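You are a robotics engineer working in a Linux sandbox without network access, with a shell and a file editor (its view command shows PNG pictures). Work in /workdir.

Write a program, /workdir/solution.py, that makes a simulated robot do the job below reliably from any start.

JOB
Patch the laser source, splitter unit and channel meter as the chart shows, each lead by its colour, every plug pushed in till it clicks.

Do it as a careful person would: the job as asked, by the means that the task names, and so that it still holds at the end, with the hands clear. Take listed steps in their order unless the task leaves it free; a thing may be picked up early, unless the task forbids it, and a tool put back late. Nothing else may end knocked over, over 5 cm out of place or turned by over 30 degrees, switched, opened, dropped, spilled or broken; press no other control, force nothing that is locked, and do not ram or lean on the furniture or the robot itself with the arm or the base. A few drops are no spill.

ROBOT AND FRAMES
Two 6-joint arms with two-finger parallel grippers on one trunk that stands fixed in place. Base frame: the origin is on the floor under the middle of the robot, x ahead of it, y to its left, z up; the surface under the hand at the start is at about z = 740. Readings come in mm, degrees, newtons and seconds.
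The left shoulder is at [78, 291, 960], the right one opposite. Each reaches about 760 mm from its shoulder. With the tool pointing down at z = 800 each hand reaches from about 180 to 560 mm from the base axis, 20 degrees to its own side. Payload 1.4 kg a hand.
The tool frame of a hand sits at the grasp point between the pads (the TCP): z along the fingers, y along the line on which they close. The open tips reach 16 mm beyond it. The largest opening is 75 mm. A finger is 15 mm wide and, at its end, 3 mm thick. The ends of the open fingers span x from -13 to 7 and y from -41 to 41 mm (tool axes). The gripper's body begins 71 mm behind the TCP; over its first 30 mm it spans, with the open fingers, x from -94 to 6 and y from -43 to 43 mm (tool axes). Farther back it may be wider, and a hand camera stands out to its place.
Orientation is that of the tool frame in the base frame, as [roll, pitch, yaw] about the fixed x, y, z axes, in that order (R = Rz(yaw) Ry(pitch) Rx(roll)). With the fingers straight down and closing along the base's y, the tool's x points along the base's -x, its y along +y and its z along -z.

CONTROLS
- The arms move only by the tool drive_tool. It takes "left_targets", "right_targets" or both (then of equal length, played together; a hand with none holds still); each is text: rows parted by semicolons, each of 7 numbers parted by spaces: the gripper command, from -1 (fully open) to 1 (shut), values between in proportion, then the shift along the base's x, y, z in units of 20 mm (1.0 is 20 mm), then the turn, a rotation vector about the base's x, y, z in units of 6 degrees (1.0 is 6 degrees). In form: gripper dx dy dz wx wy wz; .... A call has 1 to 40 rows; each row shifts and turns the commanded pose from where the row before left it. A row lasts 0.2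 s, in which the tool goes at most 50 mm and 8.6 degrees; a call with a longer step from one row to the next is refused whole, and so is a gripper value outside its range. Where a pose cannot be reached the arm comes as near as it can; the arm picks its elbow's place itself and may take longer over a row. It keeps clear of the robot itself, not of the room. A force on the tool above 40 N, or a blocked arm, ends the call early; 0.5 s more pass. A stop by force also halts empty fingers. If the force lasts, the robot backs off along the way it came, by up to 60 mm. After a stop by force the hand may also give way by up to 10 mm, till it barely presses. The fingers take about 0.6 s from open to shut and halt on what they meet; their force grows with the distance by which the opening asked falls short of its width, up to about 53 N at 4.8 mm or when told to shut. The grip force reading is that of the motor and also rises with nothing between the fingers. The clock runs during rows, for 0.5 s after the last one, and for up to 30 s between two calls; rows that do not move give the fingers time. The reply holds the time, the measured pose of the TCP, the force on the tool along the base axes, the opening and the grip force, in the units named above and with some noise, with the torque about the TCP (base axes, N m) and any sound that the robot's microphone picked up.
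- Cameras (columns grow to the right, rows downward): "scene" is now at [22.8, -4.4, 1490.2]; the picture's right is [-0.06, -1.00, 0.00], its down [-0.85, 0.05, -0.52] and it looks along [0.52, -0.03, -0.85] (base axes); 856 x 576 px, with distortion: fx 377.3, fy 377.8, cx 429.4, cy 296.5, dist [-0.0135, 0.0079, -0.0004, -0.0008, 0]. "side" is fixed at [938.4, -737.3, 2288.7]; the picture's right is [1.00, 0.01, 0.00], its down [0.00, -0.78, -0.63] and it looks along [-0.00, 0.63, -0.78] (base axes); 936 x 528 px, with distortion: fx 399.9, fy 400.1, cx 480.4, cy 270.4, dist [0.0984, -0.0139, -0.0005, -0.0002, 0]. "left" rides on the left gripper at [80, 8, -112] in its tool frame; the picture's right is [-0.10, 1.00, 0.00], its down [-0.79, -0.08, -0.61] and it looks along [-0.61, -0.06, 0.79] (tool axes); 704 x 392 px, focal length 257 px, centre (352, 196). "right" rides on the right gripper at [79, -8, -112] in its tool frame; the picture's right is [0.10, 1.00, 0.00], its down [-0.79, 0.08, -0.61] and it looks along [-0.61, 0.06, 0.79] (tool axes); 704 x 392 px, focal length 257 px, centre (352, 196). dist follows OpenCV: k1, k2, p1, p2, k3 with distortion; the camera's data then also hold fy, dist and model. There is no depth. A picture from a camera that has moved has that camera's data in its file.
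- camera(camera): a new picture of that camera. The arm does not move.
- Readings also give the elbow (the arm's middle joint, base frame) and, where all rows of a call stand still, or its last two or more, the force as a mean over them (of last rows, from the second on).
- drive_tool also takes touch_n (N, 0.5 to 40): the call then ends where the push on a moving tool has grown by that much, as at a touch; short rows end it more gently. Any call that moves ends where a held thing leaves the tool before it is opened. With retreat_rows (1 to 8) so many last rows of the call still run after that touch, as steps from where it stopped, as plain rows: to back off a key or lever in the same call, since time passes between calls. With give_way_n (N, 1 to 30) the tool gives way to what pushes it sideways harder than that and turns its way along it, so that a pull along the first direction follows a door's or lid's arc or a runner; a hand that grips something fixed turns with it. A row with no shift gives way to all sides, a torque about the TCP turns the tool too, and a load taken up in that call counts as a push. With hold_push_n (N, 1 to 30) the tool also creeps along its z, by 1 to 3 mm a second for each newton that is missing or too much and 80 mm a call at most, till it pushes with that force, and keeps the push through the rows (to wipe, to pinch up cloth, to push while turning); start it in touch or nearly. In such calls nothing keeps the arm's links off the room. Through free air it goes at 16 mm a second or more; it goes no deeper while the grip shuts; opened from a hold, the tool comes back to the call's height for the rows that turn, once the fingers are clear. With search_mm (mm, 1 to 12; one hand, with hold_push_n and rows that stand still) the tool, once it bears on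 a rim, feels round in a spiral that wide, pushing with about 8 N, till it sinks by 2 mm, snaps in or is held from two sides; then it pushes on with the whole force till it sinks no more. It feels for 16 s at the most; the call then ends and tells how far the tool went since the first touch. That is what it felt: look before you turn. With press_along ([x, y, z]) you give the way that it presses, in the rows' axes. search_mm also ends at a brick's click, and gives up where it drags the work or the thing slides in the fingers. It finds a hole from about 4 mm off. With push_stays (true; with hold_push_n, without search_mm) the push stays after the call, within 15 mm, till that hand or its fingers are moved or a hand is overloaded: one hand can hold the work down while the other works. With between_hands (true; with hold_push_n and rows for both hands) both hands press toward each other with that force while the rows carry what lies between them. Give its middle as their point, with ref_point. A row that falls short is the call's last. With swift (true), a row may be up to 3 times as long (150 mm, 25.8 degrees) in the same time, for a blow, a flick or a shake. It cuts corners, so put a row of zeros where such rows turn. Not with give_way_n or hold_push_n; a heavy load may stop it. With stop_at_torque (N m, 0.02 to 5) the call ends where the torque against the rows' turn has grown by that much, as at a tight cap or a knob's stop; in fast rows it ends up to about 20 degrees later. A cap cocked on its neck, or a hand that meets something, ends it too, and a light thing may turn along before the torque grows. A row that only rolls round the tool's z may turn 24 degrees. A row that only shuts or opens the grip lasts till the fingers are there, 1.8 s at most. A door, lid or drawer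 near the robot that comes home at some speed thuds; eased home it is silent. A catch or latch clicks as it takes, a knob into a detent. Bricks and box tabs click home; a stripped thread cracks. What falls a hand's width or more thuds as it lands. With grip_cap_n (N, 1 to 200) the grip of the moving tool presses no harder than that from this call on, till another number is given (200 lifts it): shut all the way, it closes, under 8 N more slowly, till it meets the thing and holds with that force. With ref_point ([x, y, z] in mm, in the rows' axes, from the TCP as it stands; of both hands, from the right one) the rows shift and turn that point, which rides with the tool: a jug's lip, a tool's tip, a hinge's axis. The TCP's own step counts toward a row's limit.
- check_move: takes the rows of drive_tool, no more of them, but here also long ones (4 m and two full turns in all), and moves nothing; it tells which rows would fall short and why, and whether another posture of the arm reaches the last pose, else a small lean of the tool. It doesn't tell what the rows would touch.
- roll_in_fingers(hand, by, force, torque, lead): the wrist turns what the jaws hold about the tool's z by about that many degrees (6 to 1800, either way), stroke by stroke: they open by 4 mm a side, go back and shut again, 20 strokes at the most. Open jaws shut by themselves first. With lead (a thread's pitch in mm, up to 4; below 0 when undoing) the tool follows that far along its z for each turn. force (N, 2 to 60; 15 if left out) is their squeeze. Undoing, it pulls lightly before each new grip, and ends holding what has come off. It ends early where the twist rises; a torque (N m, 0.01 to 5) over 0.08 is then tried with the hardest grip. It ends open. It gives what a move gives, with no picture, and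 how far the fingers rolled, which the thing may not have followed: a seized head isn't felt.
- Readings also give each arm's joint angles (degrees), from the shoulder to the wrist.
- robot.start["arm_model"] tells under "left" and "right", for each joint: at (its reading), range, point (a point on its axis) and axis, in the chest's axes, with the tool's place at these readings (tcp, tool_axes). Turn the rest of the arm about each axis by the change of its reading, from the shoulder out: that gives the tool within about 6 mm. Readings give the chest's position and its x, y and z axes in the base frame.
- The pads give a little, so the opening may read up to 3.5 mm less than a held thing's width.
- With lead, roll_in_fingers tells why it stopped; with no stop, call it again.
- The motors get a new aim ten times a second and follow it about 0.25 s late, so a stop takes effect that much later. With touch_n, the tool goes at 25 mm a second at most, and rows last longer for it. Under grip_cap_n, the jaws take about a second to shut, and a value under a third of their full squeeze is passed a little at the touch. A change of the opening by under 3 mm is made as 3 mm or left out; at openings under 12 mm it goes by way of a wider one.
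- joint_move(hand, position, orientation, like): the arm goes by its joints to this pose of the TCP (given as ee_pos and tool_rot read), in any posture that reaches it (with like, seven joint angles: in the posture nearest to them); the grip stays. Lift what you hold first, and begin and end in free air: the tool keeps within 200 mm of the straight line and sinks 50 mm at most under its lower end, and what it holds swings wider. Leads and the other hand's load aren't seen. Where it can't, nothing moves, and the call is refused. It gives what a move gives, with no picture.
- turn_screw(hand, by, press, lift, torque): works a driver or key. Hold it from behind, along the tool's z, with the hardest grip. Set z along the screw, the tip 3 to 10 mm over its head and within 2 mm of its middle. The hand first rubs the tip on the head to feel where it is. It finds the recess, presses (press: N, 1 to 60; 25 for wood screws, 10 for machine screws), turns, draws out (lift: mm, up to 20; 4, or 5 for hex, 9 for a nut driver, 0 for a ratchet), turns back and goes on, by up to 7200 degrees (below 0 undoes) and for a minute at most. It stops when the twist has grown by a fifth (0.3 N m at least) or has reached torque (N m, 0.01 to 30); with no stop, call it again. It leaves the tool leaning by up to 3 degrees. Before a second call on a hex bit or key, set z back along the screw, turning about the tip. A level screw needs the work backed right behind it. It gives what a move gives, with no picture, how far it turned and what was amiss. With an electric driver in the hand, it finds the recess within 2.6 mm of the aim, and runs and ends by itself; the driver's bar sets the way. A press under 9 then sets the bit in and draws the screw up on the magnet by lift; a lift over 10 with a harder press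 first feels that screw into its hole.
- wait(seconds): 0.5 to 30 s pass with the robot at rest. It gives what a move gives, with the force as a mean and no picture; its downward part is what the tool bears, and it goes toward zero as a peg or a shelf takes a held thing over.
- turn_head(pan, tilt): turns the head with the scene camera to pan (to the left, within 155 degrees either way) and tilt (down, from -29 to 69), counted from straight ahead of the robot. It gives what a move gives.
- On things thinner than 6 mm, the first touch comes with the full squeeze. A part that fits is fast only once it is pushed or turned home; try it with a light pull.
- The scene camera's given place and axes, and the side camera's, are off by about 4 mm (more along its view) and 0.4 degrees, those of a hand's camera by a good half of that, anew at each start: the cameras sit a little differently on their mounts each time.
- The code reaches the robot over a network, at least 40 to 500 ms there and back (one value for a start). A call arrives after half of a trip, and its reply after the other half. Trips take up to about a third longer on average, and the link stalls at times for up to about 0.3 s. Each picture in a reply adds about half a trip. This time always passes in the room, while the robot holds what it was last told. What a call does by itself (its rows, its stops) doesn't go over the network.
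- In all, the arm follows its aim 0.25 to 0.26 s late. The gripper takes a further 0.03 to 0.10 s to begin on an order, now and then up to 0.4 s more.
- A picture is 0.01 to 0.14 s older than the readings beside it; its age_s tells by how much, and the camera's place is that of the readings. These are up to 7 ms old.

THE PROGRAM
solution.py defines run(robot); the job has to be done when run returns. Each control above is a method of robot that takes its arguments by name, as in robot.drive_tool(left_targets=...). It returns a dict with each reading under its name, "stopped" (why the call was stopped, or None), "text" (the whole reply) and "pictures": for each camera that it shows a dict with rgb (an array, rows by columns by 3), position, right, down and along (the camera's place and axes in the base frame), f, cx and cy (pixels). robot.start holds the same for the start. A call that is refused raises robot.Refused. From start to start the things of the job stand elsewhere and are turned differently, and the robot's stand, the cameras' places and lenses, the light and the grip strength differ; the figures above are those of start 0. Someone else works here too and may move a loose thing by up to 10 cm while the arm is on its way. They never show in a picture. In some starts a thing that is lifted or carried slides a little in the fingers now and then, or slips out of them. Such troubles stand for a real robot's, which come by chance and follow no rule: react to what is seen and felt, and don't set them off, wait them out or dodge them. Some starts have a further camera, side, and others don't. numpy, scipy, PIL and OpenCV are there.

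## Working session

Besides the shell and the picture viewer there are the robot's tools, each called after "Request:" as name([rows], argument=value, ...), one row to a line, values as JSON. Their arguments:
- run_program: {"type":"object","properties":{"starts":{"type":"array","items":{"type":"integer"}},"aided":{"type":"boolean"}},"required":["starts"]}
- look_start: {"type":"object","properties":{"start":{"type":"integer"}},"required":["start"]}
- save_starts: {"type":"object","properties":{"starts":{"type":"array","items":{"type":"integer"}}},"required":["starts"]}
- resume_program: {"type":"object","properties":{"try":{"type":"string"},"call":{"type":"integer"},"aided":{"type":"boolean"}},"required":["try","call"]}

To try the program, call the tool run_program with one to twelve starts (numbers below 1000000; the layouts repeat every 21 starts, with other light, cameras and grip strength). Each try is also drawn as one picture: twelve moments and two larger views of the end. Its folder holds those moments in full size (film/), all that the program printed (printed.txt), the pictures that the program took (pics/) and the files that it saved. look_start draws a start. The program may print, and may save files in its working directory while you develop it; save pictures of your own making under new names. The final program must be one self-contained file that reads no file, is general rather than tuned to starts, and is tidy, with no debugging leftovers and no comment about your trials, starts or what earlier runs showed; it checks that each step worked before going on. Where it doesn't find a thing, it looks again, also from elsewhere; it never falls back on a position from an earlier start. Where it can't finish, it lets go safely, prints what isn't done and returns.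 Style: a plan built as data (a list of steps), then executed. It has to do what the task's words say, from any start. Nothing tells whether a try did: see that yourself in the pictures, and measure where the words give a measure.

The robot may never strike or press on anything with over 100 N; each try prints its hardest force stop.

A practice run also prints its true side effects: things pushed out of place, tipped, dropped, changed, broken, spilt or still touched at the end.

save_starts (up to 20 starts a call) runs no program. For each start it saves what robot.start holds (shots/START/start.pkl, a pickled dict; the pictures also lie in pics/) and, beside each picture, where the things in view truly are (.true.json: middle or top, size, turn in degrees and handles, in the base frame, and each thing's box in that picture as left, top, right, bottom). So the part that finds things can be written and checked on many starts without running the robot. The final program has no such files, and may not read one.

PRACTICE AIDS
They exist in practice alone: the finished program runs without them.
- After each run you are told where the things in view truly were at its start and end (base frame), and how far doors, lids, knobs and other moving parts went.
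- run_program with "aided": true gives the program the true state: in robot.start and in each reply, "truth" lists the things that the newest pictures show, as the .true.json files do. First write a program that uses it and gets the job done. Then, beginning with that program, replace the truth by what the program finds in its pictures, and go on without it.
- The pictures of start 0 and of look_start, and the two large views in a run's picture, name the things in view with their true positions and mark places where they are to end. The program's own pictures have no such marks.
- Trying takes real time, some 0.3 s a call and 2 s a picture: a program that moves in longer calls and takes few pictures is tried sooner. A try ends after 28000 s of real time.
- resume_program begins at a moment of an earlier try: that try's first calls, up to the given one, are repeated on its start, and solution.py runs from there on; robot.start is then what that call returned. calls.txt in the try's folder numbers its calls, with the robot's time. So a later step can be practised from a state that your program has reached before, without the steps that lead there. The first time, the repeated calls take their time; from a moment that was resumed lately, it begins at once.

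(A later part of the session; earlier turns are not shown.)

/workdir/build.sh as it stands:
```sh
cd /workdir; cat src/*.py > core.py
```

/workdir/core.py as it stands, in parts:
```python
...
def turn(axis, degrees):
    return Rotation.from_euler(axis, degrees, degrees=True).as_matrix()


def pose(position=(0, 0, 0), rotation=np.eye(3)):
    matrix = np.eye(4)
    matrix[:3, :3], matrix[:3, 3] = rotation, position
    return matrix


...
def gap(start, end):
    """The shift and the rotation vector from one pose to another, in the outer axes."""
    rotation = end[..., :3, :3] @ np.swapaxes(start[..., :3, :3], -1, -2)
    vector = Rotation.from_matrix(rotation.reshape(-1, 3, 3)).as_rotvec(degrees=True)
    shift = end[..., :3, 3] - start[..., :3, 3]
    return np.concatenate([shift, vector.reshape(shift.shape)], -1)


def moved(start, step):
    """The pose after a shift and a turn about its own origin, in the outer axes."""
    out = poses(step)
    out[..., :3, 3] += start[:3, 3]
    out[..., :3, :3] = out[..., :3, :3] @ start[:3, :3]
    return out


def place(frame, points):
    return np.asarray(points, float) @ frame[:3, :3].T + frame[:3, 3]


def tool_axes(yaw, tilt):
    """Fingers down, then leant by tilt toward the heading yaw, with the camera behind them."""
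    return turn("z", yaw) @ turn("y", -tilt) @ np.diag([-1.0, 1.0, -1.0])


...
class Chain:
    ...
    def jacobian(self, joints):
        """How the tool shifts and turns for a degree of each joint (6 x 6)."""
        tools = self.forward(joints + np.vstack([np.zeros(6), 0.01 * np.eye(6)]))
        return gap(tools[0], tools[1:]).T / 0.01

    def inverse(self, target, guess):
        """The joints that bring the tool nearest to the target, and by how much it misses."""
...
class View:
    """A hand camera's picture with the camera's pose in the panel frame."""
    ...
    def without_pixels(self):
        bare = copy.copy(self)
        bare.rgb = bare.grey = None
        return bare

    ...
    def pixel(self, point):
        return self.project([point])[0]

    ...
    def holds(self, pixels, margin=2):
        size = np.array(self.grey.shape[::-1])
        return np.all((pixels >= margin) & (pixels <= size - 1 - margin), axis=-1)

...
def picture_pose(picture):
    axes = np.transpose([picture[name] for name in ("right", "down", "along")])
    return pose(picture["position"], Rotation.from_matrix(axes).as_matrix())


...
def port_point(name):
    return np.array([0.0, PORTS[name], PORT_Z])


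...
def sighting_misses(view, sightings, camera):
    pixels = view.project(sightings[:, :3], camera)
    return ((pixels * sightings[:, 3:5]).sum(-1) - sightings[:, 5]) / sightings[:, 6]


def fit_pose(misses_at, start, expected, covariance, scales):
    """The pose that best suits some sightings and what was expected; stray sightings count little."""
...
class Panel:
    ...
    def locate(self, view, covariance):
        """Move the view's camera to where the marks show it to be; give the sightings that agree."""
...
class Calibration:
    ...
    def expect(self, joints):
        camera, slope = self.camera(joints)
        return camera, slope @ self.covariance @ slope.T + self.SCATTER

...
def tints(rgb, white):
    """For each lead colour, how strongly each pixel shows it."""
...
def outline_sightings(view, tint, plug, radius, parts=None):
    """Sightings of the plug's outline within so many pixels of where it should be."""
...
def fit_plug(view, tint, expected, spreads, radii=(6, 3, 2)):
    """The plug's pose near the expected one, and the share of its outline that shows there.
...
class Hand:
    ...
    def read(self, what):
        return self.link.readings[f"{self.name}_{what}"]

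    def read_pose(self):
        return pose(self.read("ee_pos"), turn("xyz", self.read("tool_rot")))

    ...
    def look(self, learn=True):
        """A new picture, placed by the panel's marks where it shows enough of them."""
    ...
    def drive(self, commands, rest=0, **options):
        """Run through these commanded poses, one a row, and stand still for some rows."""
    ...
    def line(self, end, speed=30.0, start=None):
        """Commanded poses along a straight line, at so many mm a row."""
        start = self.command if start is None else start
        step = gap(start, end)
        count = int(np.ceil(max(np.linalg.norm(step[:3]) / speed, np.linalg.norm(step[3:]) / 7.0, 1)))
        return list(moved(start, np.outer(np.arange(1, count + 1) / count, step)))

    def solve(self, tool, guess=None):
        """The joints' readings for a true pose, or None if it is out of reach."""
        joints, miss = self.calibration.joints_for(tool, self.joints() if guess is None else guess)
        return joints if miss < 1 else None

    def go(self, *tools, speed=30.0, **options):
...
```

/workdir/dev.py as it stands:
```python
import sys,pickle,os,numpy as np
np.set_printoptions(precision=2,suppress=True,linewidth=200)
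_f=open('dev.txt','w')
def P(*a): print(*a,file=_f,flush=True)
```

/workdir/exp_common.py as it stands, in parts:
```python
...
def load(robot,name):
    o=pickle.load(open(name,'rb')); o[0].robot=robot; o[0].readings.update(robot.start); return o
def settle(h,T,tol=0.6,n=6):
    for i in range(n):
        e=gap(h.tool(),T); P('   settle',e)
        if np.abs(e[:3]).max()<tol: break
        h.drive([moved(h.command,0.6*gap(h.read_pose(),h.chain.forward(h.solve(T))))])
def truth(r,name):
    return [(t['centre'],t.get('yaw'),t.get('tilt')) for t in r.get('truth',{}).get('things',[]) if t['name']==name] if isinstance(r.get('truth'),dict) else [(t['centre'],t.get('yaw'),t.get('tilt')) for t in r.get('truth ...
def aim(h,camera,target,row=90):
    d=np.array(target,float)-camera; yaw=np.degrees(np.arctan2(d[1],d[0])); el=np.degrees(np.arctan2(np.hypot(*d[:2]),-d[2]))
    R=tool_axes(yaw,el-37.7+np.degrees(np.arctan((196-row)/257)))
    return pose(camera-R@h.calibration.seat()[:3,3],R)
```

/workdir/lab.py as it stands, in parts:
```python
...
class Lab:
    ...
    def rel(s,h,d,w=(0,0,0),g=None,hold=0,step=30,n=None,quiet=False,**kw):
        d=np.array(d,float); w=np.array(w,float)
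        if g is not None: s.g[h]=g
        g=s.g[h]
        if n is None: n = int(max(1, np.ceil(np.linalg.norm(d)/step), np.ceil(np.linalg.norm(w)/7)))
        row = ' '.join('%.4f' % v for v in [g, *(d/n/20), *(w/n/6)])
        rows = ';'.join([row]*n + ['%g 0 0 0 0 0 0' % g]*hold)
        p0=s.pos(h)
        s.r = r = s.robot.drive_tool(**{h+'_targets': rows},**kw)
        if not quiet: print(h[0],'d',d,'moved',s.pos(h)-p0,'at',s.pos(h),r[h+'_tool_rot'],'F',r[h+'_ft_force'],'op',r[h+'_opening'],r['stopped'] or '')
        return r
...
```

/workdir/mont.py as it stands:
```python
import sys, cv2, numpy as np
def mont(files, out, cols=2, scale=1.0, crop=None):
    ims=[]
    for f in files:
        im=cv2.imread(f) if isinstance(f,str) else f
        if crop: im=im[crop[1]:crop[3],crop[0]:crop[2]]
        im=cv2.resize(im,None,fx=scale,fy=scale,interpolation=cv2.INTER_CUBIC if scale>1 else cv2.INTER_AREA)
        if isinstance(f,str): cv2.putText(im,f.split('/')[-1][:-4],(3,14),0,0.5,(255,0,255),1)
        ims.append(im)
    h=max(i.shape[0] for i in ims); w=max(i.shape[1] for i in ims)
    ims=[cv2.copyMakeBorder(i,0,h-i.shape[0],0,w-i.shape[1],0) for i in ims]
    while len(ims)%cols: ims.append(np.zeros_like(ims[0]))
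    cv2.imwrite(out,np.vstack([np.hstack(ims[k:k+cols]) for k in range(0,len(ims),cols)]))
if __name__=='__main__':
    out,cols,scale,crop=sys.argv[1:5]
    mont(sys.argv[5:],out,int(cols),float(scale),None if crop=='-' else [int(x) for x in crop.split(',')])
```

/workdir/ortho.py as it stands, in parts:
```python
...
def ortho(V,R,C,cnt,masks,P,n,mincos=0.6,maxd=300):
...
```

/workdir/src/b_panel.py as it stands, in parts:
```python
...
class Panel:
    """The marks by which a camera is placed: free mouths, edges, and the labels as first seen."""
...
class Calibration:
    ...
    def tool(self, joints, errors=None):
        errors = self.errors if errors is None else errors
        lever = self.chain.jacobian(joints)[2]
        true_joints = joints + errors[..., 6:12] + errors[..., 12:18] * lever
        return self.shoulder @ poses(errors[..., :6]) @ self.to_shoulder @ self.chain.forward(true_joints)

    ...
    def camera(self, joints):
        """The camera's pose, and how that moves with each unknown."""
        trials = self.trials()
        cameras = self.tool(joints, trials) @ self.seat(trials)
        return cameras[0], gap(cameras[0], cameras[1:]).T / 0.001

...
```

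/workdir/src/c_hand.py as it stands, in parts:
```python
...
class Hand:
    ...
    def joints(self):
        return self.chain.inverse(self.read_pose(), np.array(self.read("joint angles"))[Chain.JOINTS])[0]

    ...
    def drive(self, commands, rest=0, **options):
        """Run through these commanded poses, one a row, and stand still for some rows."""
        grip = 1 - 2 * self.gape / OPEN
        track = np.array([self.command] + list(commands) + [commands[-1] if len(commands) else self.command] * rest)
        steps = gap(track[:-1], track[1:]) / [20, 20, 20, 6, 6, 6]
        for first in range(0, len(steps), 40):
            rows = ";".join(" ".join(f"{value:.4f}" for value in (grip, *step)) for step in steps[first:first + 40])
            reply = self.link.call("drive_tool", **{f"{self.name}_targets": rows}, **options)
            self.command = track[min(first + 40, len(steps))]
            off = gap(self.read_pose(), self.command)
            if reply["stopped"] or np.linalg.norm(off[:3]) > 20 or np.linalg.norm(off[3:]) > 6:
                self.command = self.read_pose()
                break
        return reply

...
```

View /workdir/v/a.png

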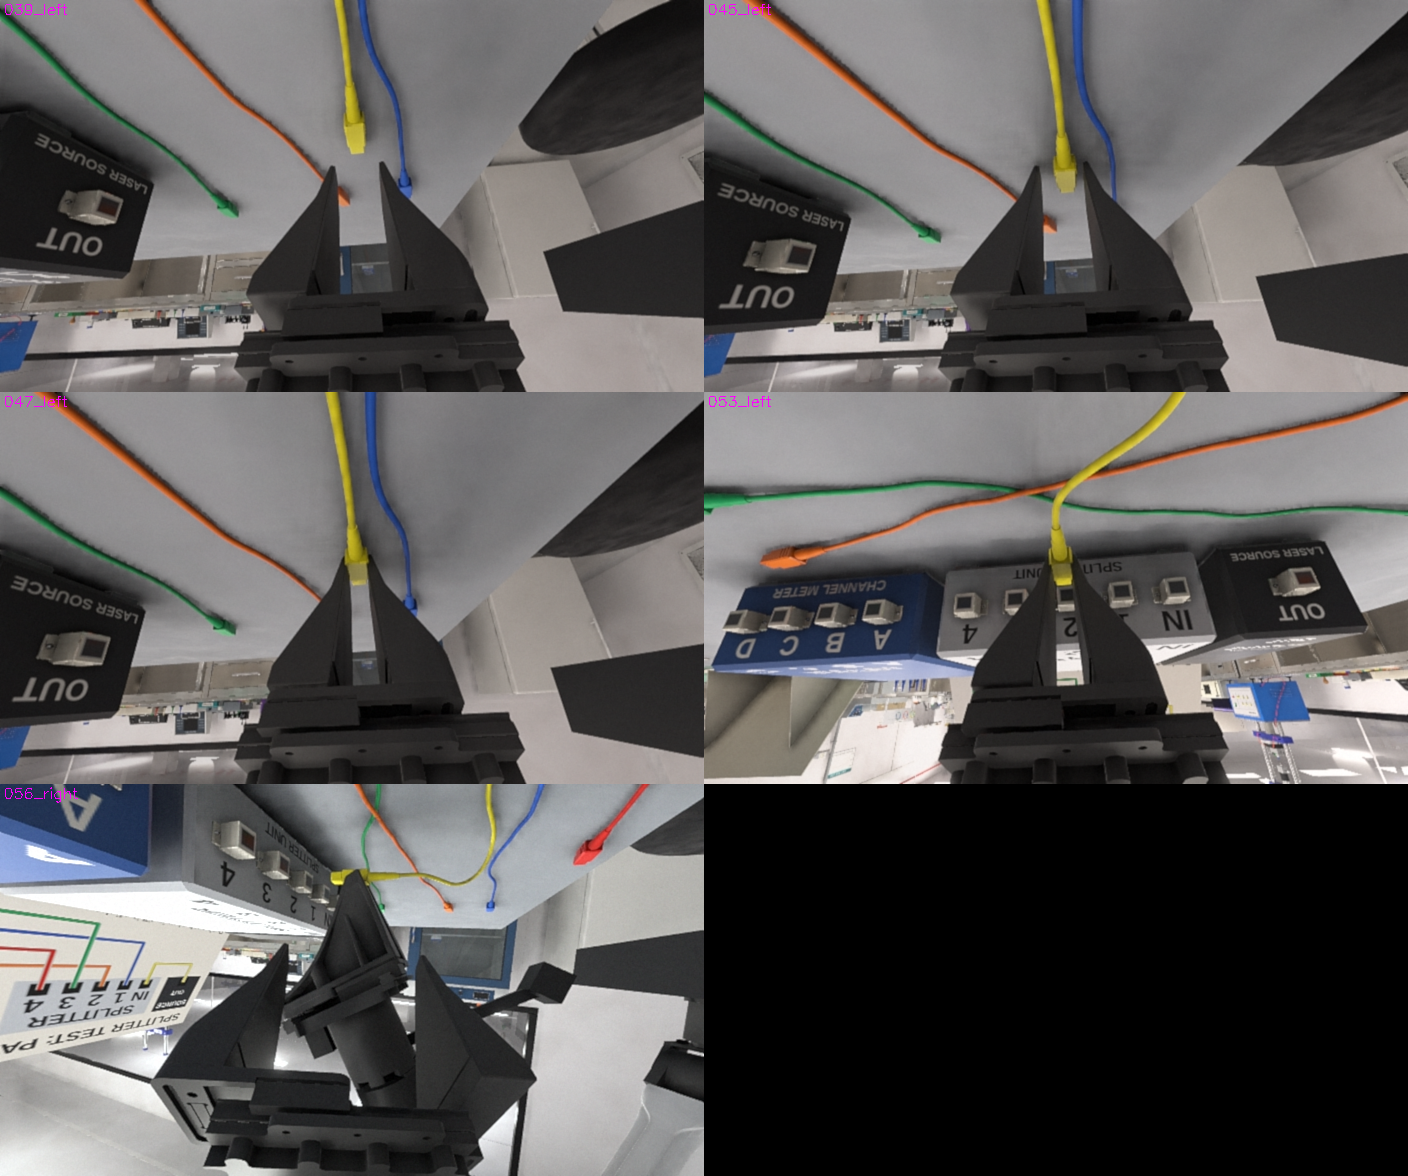

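```bash
cd /workdir; python3 - <<'E'
import cv2
from mont import mont
a=cv2.imread('runs/008_start0/pics/056_right.png')[60:170,290:450]; b=cv2.imread('runs/008_start0/pics/053_left.png')[120:230,280:440]
mont([a,b],'v/a.png',2,4.5)
E
cat > solution.py <<'E'
import sys; sys.path.insert(0,'/workdir')
from exp_common import *
def rep(h,r,G,tag=''):
    P(tag,'tip',(h.tool()@np.linalg.inv(G))[:3,3],'cmd-read',gap(h.read_pose(),h.command)[:3],'F',h.read('ft_force'),r['stopped'],[l for l in r['text'].split('\n') if not l.startswith(('left_','right_','time','chest','head','left joints','right joints','stopped'))],{k:r[k] for k in r if 'sound' in k or 'heard' in k})
def run(robot):
    link,L,R,G,v,w,e=load(robot,'/workdir/runs/008_start0/state.pkl'); h=L
    G=G@np.eye(4); G[0,3]-=2.5
    at=pose(port_point('2')+[-6,0,0]); h.go(at@G); settle(h,at@G,0.5,8)
    R.go(aim(R,np.array([-120,-170,100.]),at[:3,3]+[-10,0,0]))
    for i in range(12):
        r=h.drive(h.line(moved(h.command,[3,0,0,0,0,0]),1)); rep(h,r,G,i)
        if i in (2,5,11): R.look(False); P(truth(link.readings,'yellow test plug')[0])
        if r['stopped'] or abs(h.read('ft_force')[0])>30: break
    h.look(False);R.look(False); P(truth(link.readings,'yellow test plug')[0])
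    for i in range(8):
        r=h.drive(h.line(moved(h.command,[-3,0,0,0,0,0]),1)); rep(h,r,G,i)
    h.look(False);R.look(False); P(truth(link.readings,'yellow test plug')[0])
E
```

```text
(no output)
```

View /workdir/v/a.png

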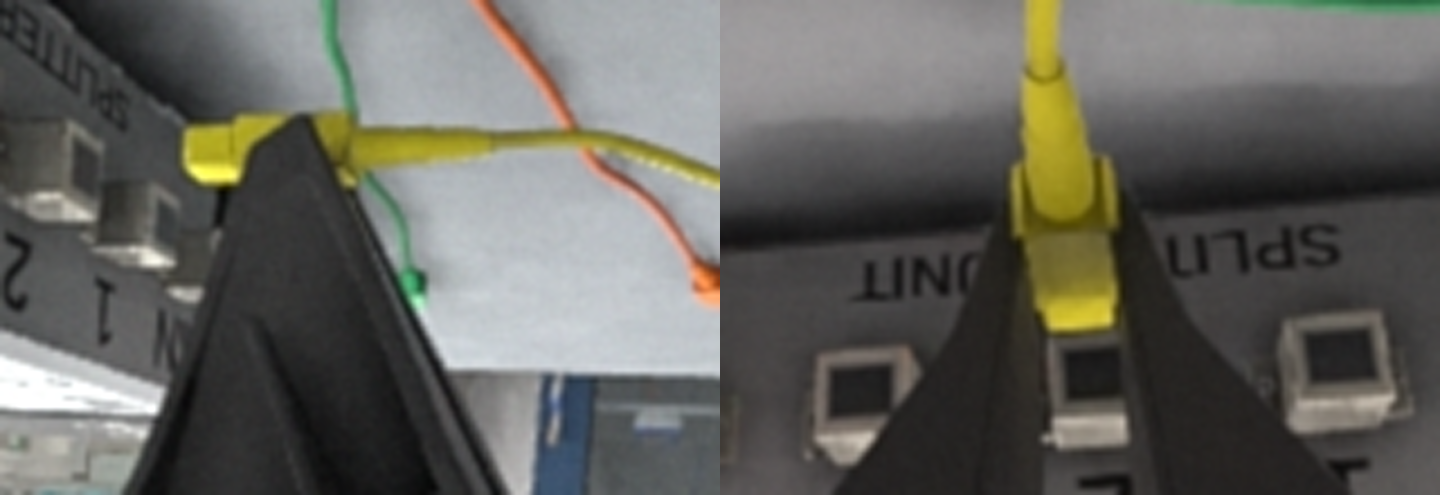

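Request:
resume_program(try="008_start0", call=47, aided=true)

```text
start 0: the program ran to its end; ended at 83 s after 34 calls; force stops 0; side effects: ps yellow lead a is still touched; picture: runs/009_start0/film.png
truly, at the start (base frame, mm): red test lead middle [316.0, -101.0, 742.0]; red test plug middle [286.0, 126.0, 745.0], turned 7.0 degrees; red test plug middle [345.0, -327.0, 745.0], turned -173.0 degrees; yellow test lead middle [359.0, 3.0, 742.0]; yellow test plug middle [360.0, 231.0, 745.0], turned -1.0 degrees; yellow test plug middle [350.0, -225.0, 745.0], turned 179.0 degrees; blue test lead middle [351.0, 94.0, 743.0]; blue test plug middle [324.0, 320.0, 745.0], turned 7.0 degrees; blue test plug middle [381.0, -130.0, 745.0], turned -180.0 degrees; green test lead middle [462.0, 110.0, 742.0]; green test plug middle [499.0, 335.0, 745.0], turned -9.0 degrees; green test plug middle [425.0, -115.0, 745.0], turned 176.0 degrees; orange test lead middle [435.0, 103.0, 743.0]; orange test plug middle [386.0, 327.0, 745.0], turned 12.0 degrees; orange test plug middle [482.0, -121.0, 745.0], turned -170.0 degrees
truly, at the end (base frame, mm): red test lead middle [316.0, -101.0, 742.0]; red test plug middle [286.0, 126.0, 745.0], turned 7.0 degrees; red test plug middle [345.0, -327.0, 745.0], turned -173.0 degrees; yellow test lead middle [374.0, -9.0, 748.0]; yellow test plug middle [485.0, 79.0, 772.0], turned -90.0 degrees; yellow test plug middle [350.0, -223.0, 745.0], turned 177.0 degrees; blue test lead middle [350.0, 94.0, 743.0]; blue test plug middle [324.0, 320.0, 745.0], turned 7.0 degrees; blue test plug middle [381.0, -130.0, 745.0], turned -179.0 degrees; green test lead middle [462.0, 110.0, 742.0];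 green test plug middle [499.0, 335.0, 745.0], turned -9.0 degrees; green test plug middle [425.0, -115.0, 745.0], turned 176.0 degrees; orange test lead middle [435.0, 103.0, 743.0]; orange test plug middle [386.0, 327.0, 745.0], turned 12.0 degrees; orange test plug middle [482.0, -121.0, 745.0], turned -170.0 degrees; patch chart middle [841.0, 68.0, 873.0], turned -92.0 degrees
```

```bash
cd /workdir; cat runs/009_start0/dev.txt; python3 mont.py v/a.png 3 3 280,40,440,200 $(ls runs/009_start0/pics/*.png | tail -7)
```

```text
   settle [ 2.27 -0.23  0.42 -0.03  0.04  0.01]
   settle [-0.05  0.87 -0.49 -0.02  0.14  0.01]
   settle [-0.26  0.46 -0.69 -0.02  0.14  0.01]
   settle [-0.26  0.46 -0.69 -0.02  0.14  0.01]
   settle [-0.26  0.36 -0.7  -0.02  0.14  0.01]
   settle [-0.16  0.25 -0.4  -0.02  0.14  0.01]
0 tip [-4.08  0.32 39.46] cmd-read [ 1.9   0.89 -0.6 ] F [-1.3, -0.2, 1.0] None [] {}
1 tip [-0.84  0.43 38.78] cmd-read [ 1.7   0.79 -0.1 ] F [-0.7, 0.5, 0.4] None [] {}
2 tip [-0.57  0.74 38.34] cmd-read [ 4.4   0.49 -0.2 ] F [-2.4, 0.7, 0.2] None [] {}
([477.0, 76.0, 779.0], -90.0, 90)
3 tip [-0.63  0.24 36.3 ] cmd-read [7.4  0.89 1.3 ] F [-1.2, -0.8, 0.2] None [] {}
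4 tip [-0.58  0.25 35.58] cmd-read [10.3   0.79  1.6 ] F [-3.5, 1.4, -0.2] None [] {}
5 tip [-0.24  0.45 33.6 ] cmd-read [12.9   0.49  3.2 ] F [-3.7, 0.2, 0.8] None [] {}
([477.0, 75.0, 775.0], -91.0, 88)
6 tip [-0.09  0.16 32.04] cmd-read [15.7   0.79  4.3 ] F [-3.8, 0.6, 0.7] None [] {}
7 tip [ 1.28 -0.2  31.18] cmd-read [17.3   1.09  4.9 ] F [-4.5, 1.9, -0.1] None [] {}
8 tip [ 9.31  1.38 30.34] cmd-read [12.5  -0.21  6.2 ] F [-2.7, 1.1, -0.9] None [] {}
9 tip [10.84  1.64 30.15] cmd-read [14.   -0.51  6.5 ] F [-6.7, 3.0, 0.5] None [] {}
10 tip [10.88  1.57 30.21] cmd-read [16.9  -0.51  6.  ] F [-5.1, 1.8, 1.3] None [] {}
11 tip [10.73  1.41 30.28] cmd-read [0. 0. 0.] F [-4.8, 1.2, 1.4] None [] {}
([488.0, 77.0, 772.0], -91.0, 86)
([488.0, 77.0, 772.0], -91.0, 86)
0 tip [10.52  1.31 30.18] cmd-read [-2.8  0.1  0.1] F [-4.0, 1.4, 2.3] None [] {}
1 tip [10.54  1.39 30.32] cmd-read [-5.8  0.   0.2] F [-2.7, 0.0, 3.4] None [] {}
2 tip [10.4   0.9  30.78] cmd-read [-8.6  0.5  0.4] F [1.7, -1.7, 0.3] None [] {}
3 tip [10.25  1.07 30.85] cmd-read [-11.4   0.4   0.7] F [1.3, -0.7, 0.2] None [] {}
4 tip [ 9.96  1.11 30.66] cmd-read [-14.1   0.4   1.1] F [0.4, -0.8, -0.1] None [] {}
5 tip [ 9.3   1.14 30.89] cmd-read [-16.4   0.4   1.4] F [1.5, -0.2, -1.2] None [] {}
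6 tip [ 7.48  1.6  30.54] cmd-read [-17.6   0.    1.8] F [1.8, -0.3, -1.2] None [] {}
7 tip [ 5.69  2.41 31.01] cmd-read [-18.8  -0.7   1.5] F [2.6, -0.4, -2.5] None [] {}
([485.0, 79.0, 772.0], -90.0, 89)
```

View /workdir/v/a.png

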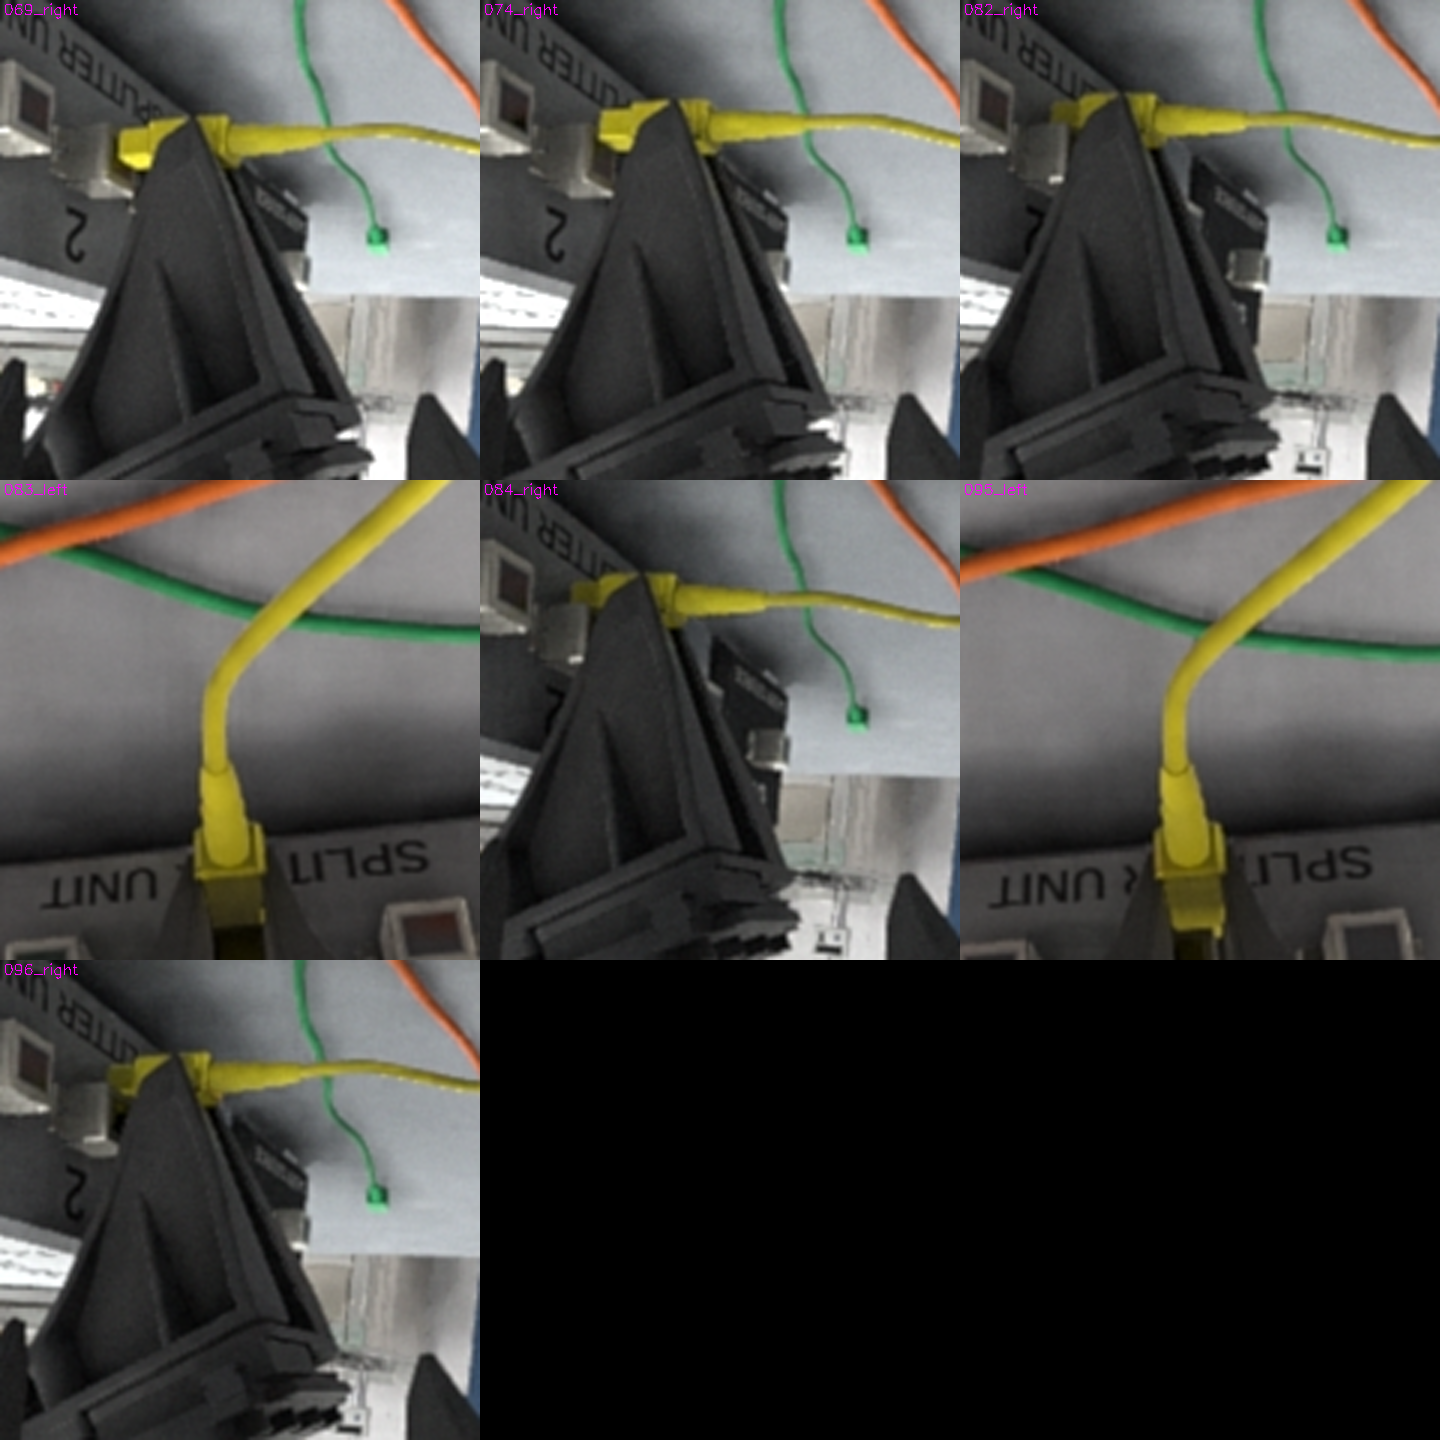

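```bash
cd /workdir
python3 - <<'E'
p='/workdir/src/c_hand.py'; s=open(p).read()
s=s.replace('''            off = gap(self.read_pose(), self.command)
            if reply["stopped"] or np.linalg.norm(off[:3]) > 20 or np.linalg.norm(off[3:]) > 6:
''','''            if reply["stopped"]:
''')
open(p,'w').write(s)
E
sh build.sh
cat > solution.py <<'E'
import sys; sys.path.insert(0,'/workdir')
from exp_common import *
def extra(r): return [l for l in r['text'].split('\n') if not l.startswith(('left_','right_','time','chest','head','left joints','right joints'))]
def run(robot):
    link,L,R,G,v,w,e=load(robot,'/workdir/runs/008_start0/state.pkl'); h=R; D=[]
    h.gape=0; h.go(pose((-120,-480,80),tool_axes(0,25))); h.go(pose((-120,-480,22),tool_axes(0,25)))
    c0=h.command.copy()
    def log(r):
        q=h.joints(); qc=h.chain.inverse(h.command,q)[0]; J=h.chain.jacobian(q); F=np.array(h.read('mean force')); M=np.array(h.read('moment'))
        tau=-(J[:3].T@F*0.0572958+J[3:].T@M); D.append((q,qc,F,M,tau)); P(qc-q,tau,F,gap(h.read_pose(),h.command),extra(r))
    for st in ([0,0,-15,0,0,0],[0,0,-25,0,0,0],[0,0,-35,0,0,0],[10,0,-35,0,0,0],[-15,0,-35,0,0,0],[0,15,-35,0,0,0],[0,-15,-35,0,0,0],[0,0,-35,0,5,0],[0,0,-35,5,0,0],[0,0,-35,0,0,8],[0,0,-50,0,0,0],[0,0,-65,0,0,0],[0,0,10,0,0,0]):
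        r=h.drive(h.line(moved(c0,st),5),rest=4); log(r)
    pickle.dump(D,open('D.pkl','wb'))
    h.go(pose((-120,-480,150),tool_axes(0,25)))
    r=h.drive(h.line(moved(h.command,[300,0,0,0,0,0]),30)); P(extra(r),r['stopped'],gap(h.read_pose(),h.command),list(r))
    r=h.drive(h.line(moved(h.command,[-30,0,0,0,0,0]),30)); P(extra(r),r['stopped'],gap(h.read_pose(),h.command))
E
```

```text
(no output)
```

Request:
resume_program(try="008_start0", call=47, aided=true)

```text
start 0: the program ran to its end; ended at 87 s after 18 calls; force stops 2, the hardest at 46 N; side effects: ps yellow lead a is still touched; picture: runs/010_start0/film.png
truly, at the start (base frame, mm): red test lead middle [316.0, -101.0, 742.0]; red test plug middle [286.0, 126.0, 745.0], turned 7.0 degrees; red test plug middle [345.0, -327.0, 745.0], turned -173.0 degrees; yellow test lead middle [359.0, 3.0, 742.0]; yellow test plug middle [360.0, 231.0, 745.0], turned -1.0 degrees; yellow test plug middle [350.0, -225.0, 745.0], turned 179.0 degrees; blue test lead middle [351.0, 94.0, 743.0]; blue test plug middle [324.0, 320.0, 745.0], turned 7.0 degrees; blue test plug middle [381.0, -130.0, 745.0], turned -180.0 degrees; green test lead middle [462.0, 110.0, 742.0]; green test plug middle [499.0, 335.0, 745.0], turned -9.0 degrees; green test plug middle [425.0, -115.0, 745.0], turned 176.0 degrees; orange test lead middle [435.0, 103.0, 743.0]; orange test plug middle [386.0, 327.0, 745.0], turned 12.0 degrees; orange test plug middle [482.0, -121.0, 745.0], turned -170.0 degrees
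truly, at the end (base frame, mm): red test lead middle [316.0, -101.0, 742.0]; red test plug middle [286.0, 126.0, 745.0], turned 7.0 degrees; red test plug middle [345.0, -327.0, 745.0], turned -173.0 degrees; yellow test lead middle [366.0, -11.0, 750.0]; yellow test plug middle [456.0, 74.0, 780.0], turned -90.0 degrees; yellow test plug middle [350.0, -223.0, 745.0], turned 178.0 degrees; blue test lead middle [350.0, 94.0, 743.0]; blue test plug middle [324.0, 320.0, 745.0], turned 7.0 degrees; blue test plug middle [381.0, -130.0, 745.0], turned -179.0 degrees; green test lead middle [462.0, 110.0, 742.0]; green test plug middle [499.0, 335.0, 745.0], turned -9.0 degrees; green test plug middle [425.0, -115.0, 745.0], turned 176.0 degrees; orange test lead middle [435.0, 103.0, 743.0]; orange test plug middle [386.0, 327.0, 745.0], turned 12.0 degrees; orange test plug middle [482.0, -121.0, 745.0], turned -170.0 degrees; terminal cover middle [515.0, -690.0, 757.0], turned -88.0 degrees
```

```bash
cd /workdir; cat runs/010_start0/dev.txt
```

```text
[ 0.17  1.29  0.37 -1.33  0.15 -0.13] [ 0.05  1.51  0.13 -0.33 -0.    0.01] [-2.51  0.52  6.52] [-1.81  1.09 -7.37 -0.08  0.37  0.23] []
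[ 0.19  3.29  0.42 -3.29  0.19 -0.13] [ 0.13  4.26  0.63 -0.67  0.03 -0.01] [-6.34  1.46 17.54] [ -1.71   1.09 -16.97  -0.08   0.47   0.23] []
[ 0.21  5.19  0.49 -5.2   0.38 -0.2 ] [ 0.28  7.07  1.01 -1.07  0.04 -0.01] [-10.72   2.23  28.97] [ -2.01   0.69 -26.07  -0.26   0.57   0.25] []
[ 0.71  5.52  0.33 -7.26  0.39 -0.17] [ 0.7   7.02  0.36 -1.7  -0.13 -0.08] [-12.7    1.81  29.86] [  7.09   0.89 -26.47  -0.85  -1.22   0.72] []
[ 0.08  4.5   0.96 -2.23  0.98 -1.24] [ 0.05  6.25  1.8  -0.11  0.24 -0.1 ] [-6.7   1.98 23.97] [-15.61   1.99 -25.87  -0.3    3.37   0.8 ] []
[ 1.07  5.21  0.34 -4.05 -1.83  0.67] [ 1.01  6.54  0.55 -1.11 -0.48  0.12] [-11.89   0.31  27.64] [ -2.41  13.39 -26.27   2.3    0.94   1.18] []
[-0.29  5.27  0.27 -5.79  2.51 -2.29] [-0.25  6.27  0.53 -1.29  0.56 -0.25] [-9.9   3.97 26.36] [ -1.31 -10.91 -26.17  -3.19   0.56   0.86] []
[ 0.24  4.91  0.61 -4.76  0.49 -0.59] [ 0.4   5.73  0.85 -1.22 -0.1  -0.05] [-8.28  1.33 23.01] [ -3.31   0.59 -26.87  -0.41   0.87   0.64] []
[ 0.58  4.66  1.43 -6.33  0.66 -0.53] [ 0.6   5.92  1.32 -0.81  0.23 -0.18] [-7.44  0.62 23.23] [ -2.01   2.09 -26.27  -0.88  -0.04   0.83] []
[ 0.69  4.88  1.07 -5.81  0.89 -1.92] [ 0.69  6.5   1.22 -0.94  0.   -0.16] [-9.1   0.88 26.09] [ -2.11   0.99 -26.17  -1.5    0.31   2.13] []
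[0. 0. 0. 0. 0. 0.] [ 0.62  6.53  1.29 -0.87  0.05 -0.1 ] [-9.1   0.88 26.09] [0. 0. 0. 0. 0. 0.] ['stops so far: 1, the hardest at 44 N', 'stopped in row 4 (right hand): the force on the tool passed its limit at 44 N (the readings are from after the stop); the commanded pose is now the measured one']
[0. 0. 0. 0. 0. 0.] [ 0.58  6.5   1.25 -0.94  0.07 -0.07] [-9.1   0.88 26.09] [0. 0. 0. 0. 0. 0.] ['stops so far: 2, the hardest at 46 N', 'stopped in row 9 (right hand): the force on the tool passed its limit at 46 N (the readings are from after the stop); the commanded pose is now the measured one']
[ 0.22 -1.26 -0.4   1.61 -0.25  0.42] [ 0.04  0.01  0.44  0.31 -0.03  0.05] [ 1.26 -0.6  -0.91] [ 1.19  2.09  7.13  0.37 -0.14 -0.07] ['stops so far: 2, the hardest at 46 N']
["right hand out of reach, approached as far as the arm can: row 8 (row 8: the arm can't take that pose from this posture; short by 7.0 mm and 0.0 degrees)", 'stops so far: 2, the hardest at 46 N'] None [72.95  1.64 -0.12  0.46  0.25 -0.03] ['stopped', 'text', 'time', 'left_ee_pos', 'left_tool_rot', 'left_ft_force', 'left_moment', 'left_opening', 'left_finger_force', 'left_joint angles', 'left_elbow', 'right_ee_pos', 'right_tool_rot', 'right_ft_force', 'right_moment', 'right_opening', 'right_finger_force', 'right_joint angles', 'right_elbow', 'right hand out of reach, approached as far as the arm can', "right joints allow a turn about the tool's z of", 'chest position', 'chest axes', 'head pan, tilt', 'stops so far', 'truth', 'pictures']
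['stops so far: 2, the hardest at 46 N'] None [70.85 -1.16  9.78  0.27 -0.55  0.09]
```

```bash
cd /workdir
cat > off.py <<'E'
import pickle,json,glob,os
from core import *
np.set_printoptions(precision=2,suppress=True,linewidth=200)
def pic(fn):
    p=json.load(open(fn[:-4]+'.json')); p['rgb']=cv2.imread(fn)[:,:,::-1].copy(); return p
def view(h,fn,guess=(0,20,100,50,90,0),locate=True):
    p=pic(fn); j=h.chain.inverse(picture_pose(p)@np.linalg.inv(h.calibration.mount),np.array(guess,float))[0]
    cam,cov=h.calibration.expect(j); v=View(p,cam); v.joints=j; v.sight=h.panel.locate(v,cov) if locate else None; v.placed=v.sight is not None; v.white=h.white; return v
def truth_plugs(n,O):
    s=pickle.load(open(f'shots/{n}/start.pkl','rb')); seen={}
    for f in glob.glob(f'shots/{n}/pics/*.true.json'):
        for t in json.load(open(f))['things']:
            if t['name'].endswith('test plug'): seen[tuple(t['centre'])]=(t['name'].split()[0],pose(np.array(t['centre'])-O+turn('z',t['yaw']+90)@[27,0,0],turn('z',t['yaw']+90)))
    return list(seen.values())
E
cat > t_z.py <<'E'
from off import *
link,L,R,*_=pickle.load(open('runs/008_start0/state.pkl','rb'))
V=[view(L if 'left' in f else R,f) for f in sorted(glob.glob('runs/008_start0/pics/*.png'))[4:-5]]
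V=[v for v in V if v.placed]; print(len(V))
T=[tints(v.rgb,v.white) for v in V]
for col,P0 in truth_plugs(0,np.array([505.3,74.5,740])):
    P=P0; cov=np.diag([3,3,3,1,1,3.])**2
    use=[i for i,v in enumerate(V) if fit_plug(v,T[i][col],P0,[3,3,1,1,1,3],(4,2))[1]>0.85]
    if len(use)<2: continue
    for r in(4,2,2):
        S=[outline_sightings(V[i],T[i][col],P,r)[0] for i in use]
        P=fit_pose(lambda ps:np.concatenate([sighting_misses(V[i],s,np.linalg.inv(ps)@V[i].camera) for i,s in zip(use,S)],-1),P,P0,cov,(4,2,2))
    print(col,P0[:3,3],len(use),gap(P0,P))
E
python3 t_z.py
```

```text
14
red [-222.59   78.3     5.  ] 3 [-0.27 -0.3  -2.65 -0.16  0.94  0.52]
yellow [-144.83  183.5     5.  ] 5 [ 1.14  0.77 -3.75 -1.21  0.02 -0.76]
yellow [-155.77 -326.5     5.  ] 4 [ 0.84 -1.45 -3.03  1.12 -0.41  0.72]
blue [-184.59  272.3     5.  ] 4 [ 0.73  3.94 -3.97 -1.02 -0.11 -0.47]
blue [-124.3 -231.5    5. ] 9 [ 0.17 -0.29 -2.35  0.97  0.66  0.61]
green [ -2.08 287.17   5.  ] 7 [ 1.06 -0.67 -2.5  -2.44  2.45 -3.24]
green [ -82.18 -216.43    5.  ] 12 [-0.41 -0.25 -2.39  1.92  2.86  1.45]
orange [-124.91  278.91    5.  ] 5 [ 1.    0.9  -3.18 -0.89  0.85 -0.02]
orange [ -18.61 -222.09    5.  ] 13 [-1.13  0.04 -1.33  0.14 -0.22 -0.44]
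```

```bash
cd /workdir; cat > t_ba.py <<'E'
from off import *
import ortho,sys,core
from scipy.optimize import least_squares
from scipy.sparse import lil_matrix
n=int(sys.argv[1]); run=f'005_start{n}'
D,V0,R,C,X,cnt,x,masks=ortho.load(run); O=np.array([505.3,74.5 if n==0 else 73.7,740]); panel=Panel()
plugs=truth_plugs(n,O); V=[]
for l,r,c,k in zip(V0,R,C,cnt):
    if k<80: continue
    v=View(l['pic'],pose(c-O-[0,0,1],r)); s=panel.locate(v,np.diag([2,2,2,.3,.3,.3])**2)
    if s is None or len(s)<12: continue
    v.s=s; v.hand=l['cam']; white=np.median(v.rgb[20:100,200:500].reshape(-1,3),0); T=tints(v.rgb,white); v.p=[]
    for i,(col,P0) in enumerate(plugs):
        if not v.holds(v.pixel(P0[:3,3]),8) or np.linalg.norm(P0[:3,3]-v.camera[:3,3])>330: continue
        P,sh=fit_plug(v,T[col],P0,[3,3,2,1,1,2],(5,3,2))
        if sh>0.85: v.p.append((i,outline_sightings(v,T[col],P,2)[0]))
    if len(v.p)>=2: V.append(v.without_pixels())
print(len(V),sum(len(v.p) for v in V))
names='ox oy oz yaw e1z e2z e3z e3x frontx tip f k1 cx cy fat'.split(); G=len(names); NP=len(plugs)
def proj(pts,cam,g):
    l=(pts-cam[:3,3])@cam[:3,:3]; u=l[:,:2]/l[:,2:]; return u*(1+g[11]*0.01*(u**2).sum(1,keepdims=True))*(V[0].focal+g[10])+V[0].centre+g[12:14]
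def res(x):
    g=x[:G]; pp=x[G:G+3*NP].reshape(-1,3); cs=x[G+3*NP:].reshape(-1,6); o=[pp.ravel()/0.3,g*0.02]
    Wp=pose(g[:3],turn('z',g[3])); PP=[moved(P0,[*p[:2],-0.1,0,0,p[2]])@pose((g[9],0,0)) for (c,P0),p in zip(plugs,pp)]
    for v,c in zip(V,cs):
        cam=moved(v.camera,c); p=v.s[:,:3].copy(); z=v.s[:,2]; e1=z==72.25; e2=z==6; e3=z==TOP_Z
        p[e1,2]+=g[4]; p[e2,2]+=g[5]; p[e3,2]+=g[6]; p[e3,0]+=g[7]; p[e1|e2,0]+=g[8]
        o.append(((proj(place(Wp,p),cam,g)*v.s[:,3:5]).sum(1)-v.s[:,5])/v.s[:,6])
        for i,s in v.p: o.append(((proj(place(PP[i],s[:,:3]),cam,g)*s[:,3:5]).sum(1)+g[14]-s[:,5])/s[:,6]*0.4)
    return np.concatenate(o)
x=np.zeros(G+3*NP+6*len(V)); m=len(res(x)); S=lil_matrix((m,len(x))); S[:,:G+3*NP]=1; k=3*NP+G
for j,v in enumerate(V):
    nn=len(v.s)+sum(len(s) for i,s in v.p); S[k:k+nn,G+3*NP+6*j:G+3*NP+6*j+6]=1; k+=nn
from scipy.optimize._numdiff import approx_derivative,group_columns
S=S.tocsr(); grp=group_columns(S)
for it in range(8):
    r=res(x); J=approx_derivative(res,x,method='2-point',abs_step=1e-3,sparsity=(S,grp)).toarray(); w=1/(1+(r/1.5)**2); H=J.T@(J*w[:,None]); x-=np.linalg.solve(H,J.T@(w*r))
sd=np.sqrt(np.diag(np.linalg.inv(H)))
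for a,b,c in zip(names,x,sd): print(f'{a} {b:.2f}±{c:.2f}',end=' | ')
print(np.std(r)); print(x[G:G+3*NP].reshape(-1,3).T)
E
time python3 t_ba.py 0; python3 t_ba.py 1
```

```text
[ 0.08 -0.35  0.09] [518.71 818.03]
40 98
ox 0.49±0.18 | oy 0.65±0.18 | oz 1.53±0.15 | yaw 0.01±0.04 | e1z -0.28±0.11 | e2z -0.61±0.17 | e3z -0.71±0.56 | e3x 3.11±2.16 | frontx 0.67±0.20 | tip -0.50±0.18 | f -0.43±0.50 | k1 -0.03±0.05 | cx -0.28±0.20 | cy -0.45±0.62 | fat -0.04±0.02 | 0.23032992798890647
[[ 0.04  0.    0.02  0.17 -0.03  0.24  0.   -0.48 -0.02 -0.13]
 [ 0.21  0.   -0.25  0.04  0.45  0.11  0.   -0.04 -0.32 -0.1 ]
 [ 0.43  0.    0.08 -0.07  0.02  0.1   0.   -0.09  0.34 -0.33]]
[-0.02 -0.59  0.03] [518.7  816.93]
41 106
ox 0.57±0.16 | oy 1.24±0.15 | oz 1.36±0.12 | yaw -0.01±0.03 | e1z -0.26±0.10 | e2z -0.53±0.15 | e3z -1.17±0.73 | e3x 6.13±3.11 | frontx 0.68±0.17 | tip -0.38±0.16 | f -0.37±0.47 | k1 -0.05±0.05 | cx -0.12±0.20 | cy -0.05±0.61 | fat -0.05±0.02 | 0.22002797230897841
[[-0.11  0.   -0.49  0.01  0.17  0.02  0.25  0.05  0.09 -0.23]
 [ 0.18  0.    0.03 -0.25 -0.44  0.22  0.14  0.35 -0.07 -0.4 ]
 [ 0.41  0.    0.48 -0.09  0.37 -0.08  0.24 -0.13  0.38 -0.56]]
real	0m7.098s
user	0m7.626s
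sys	0m0.395s
```

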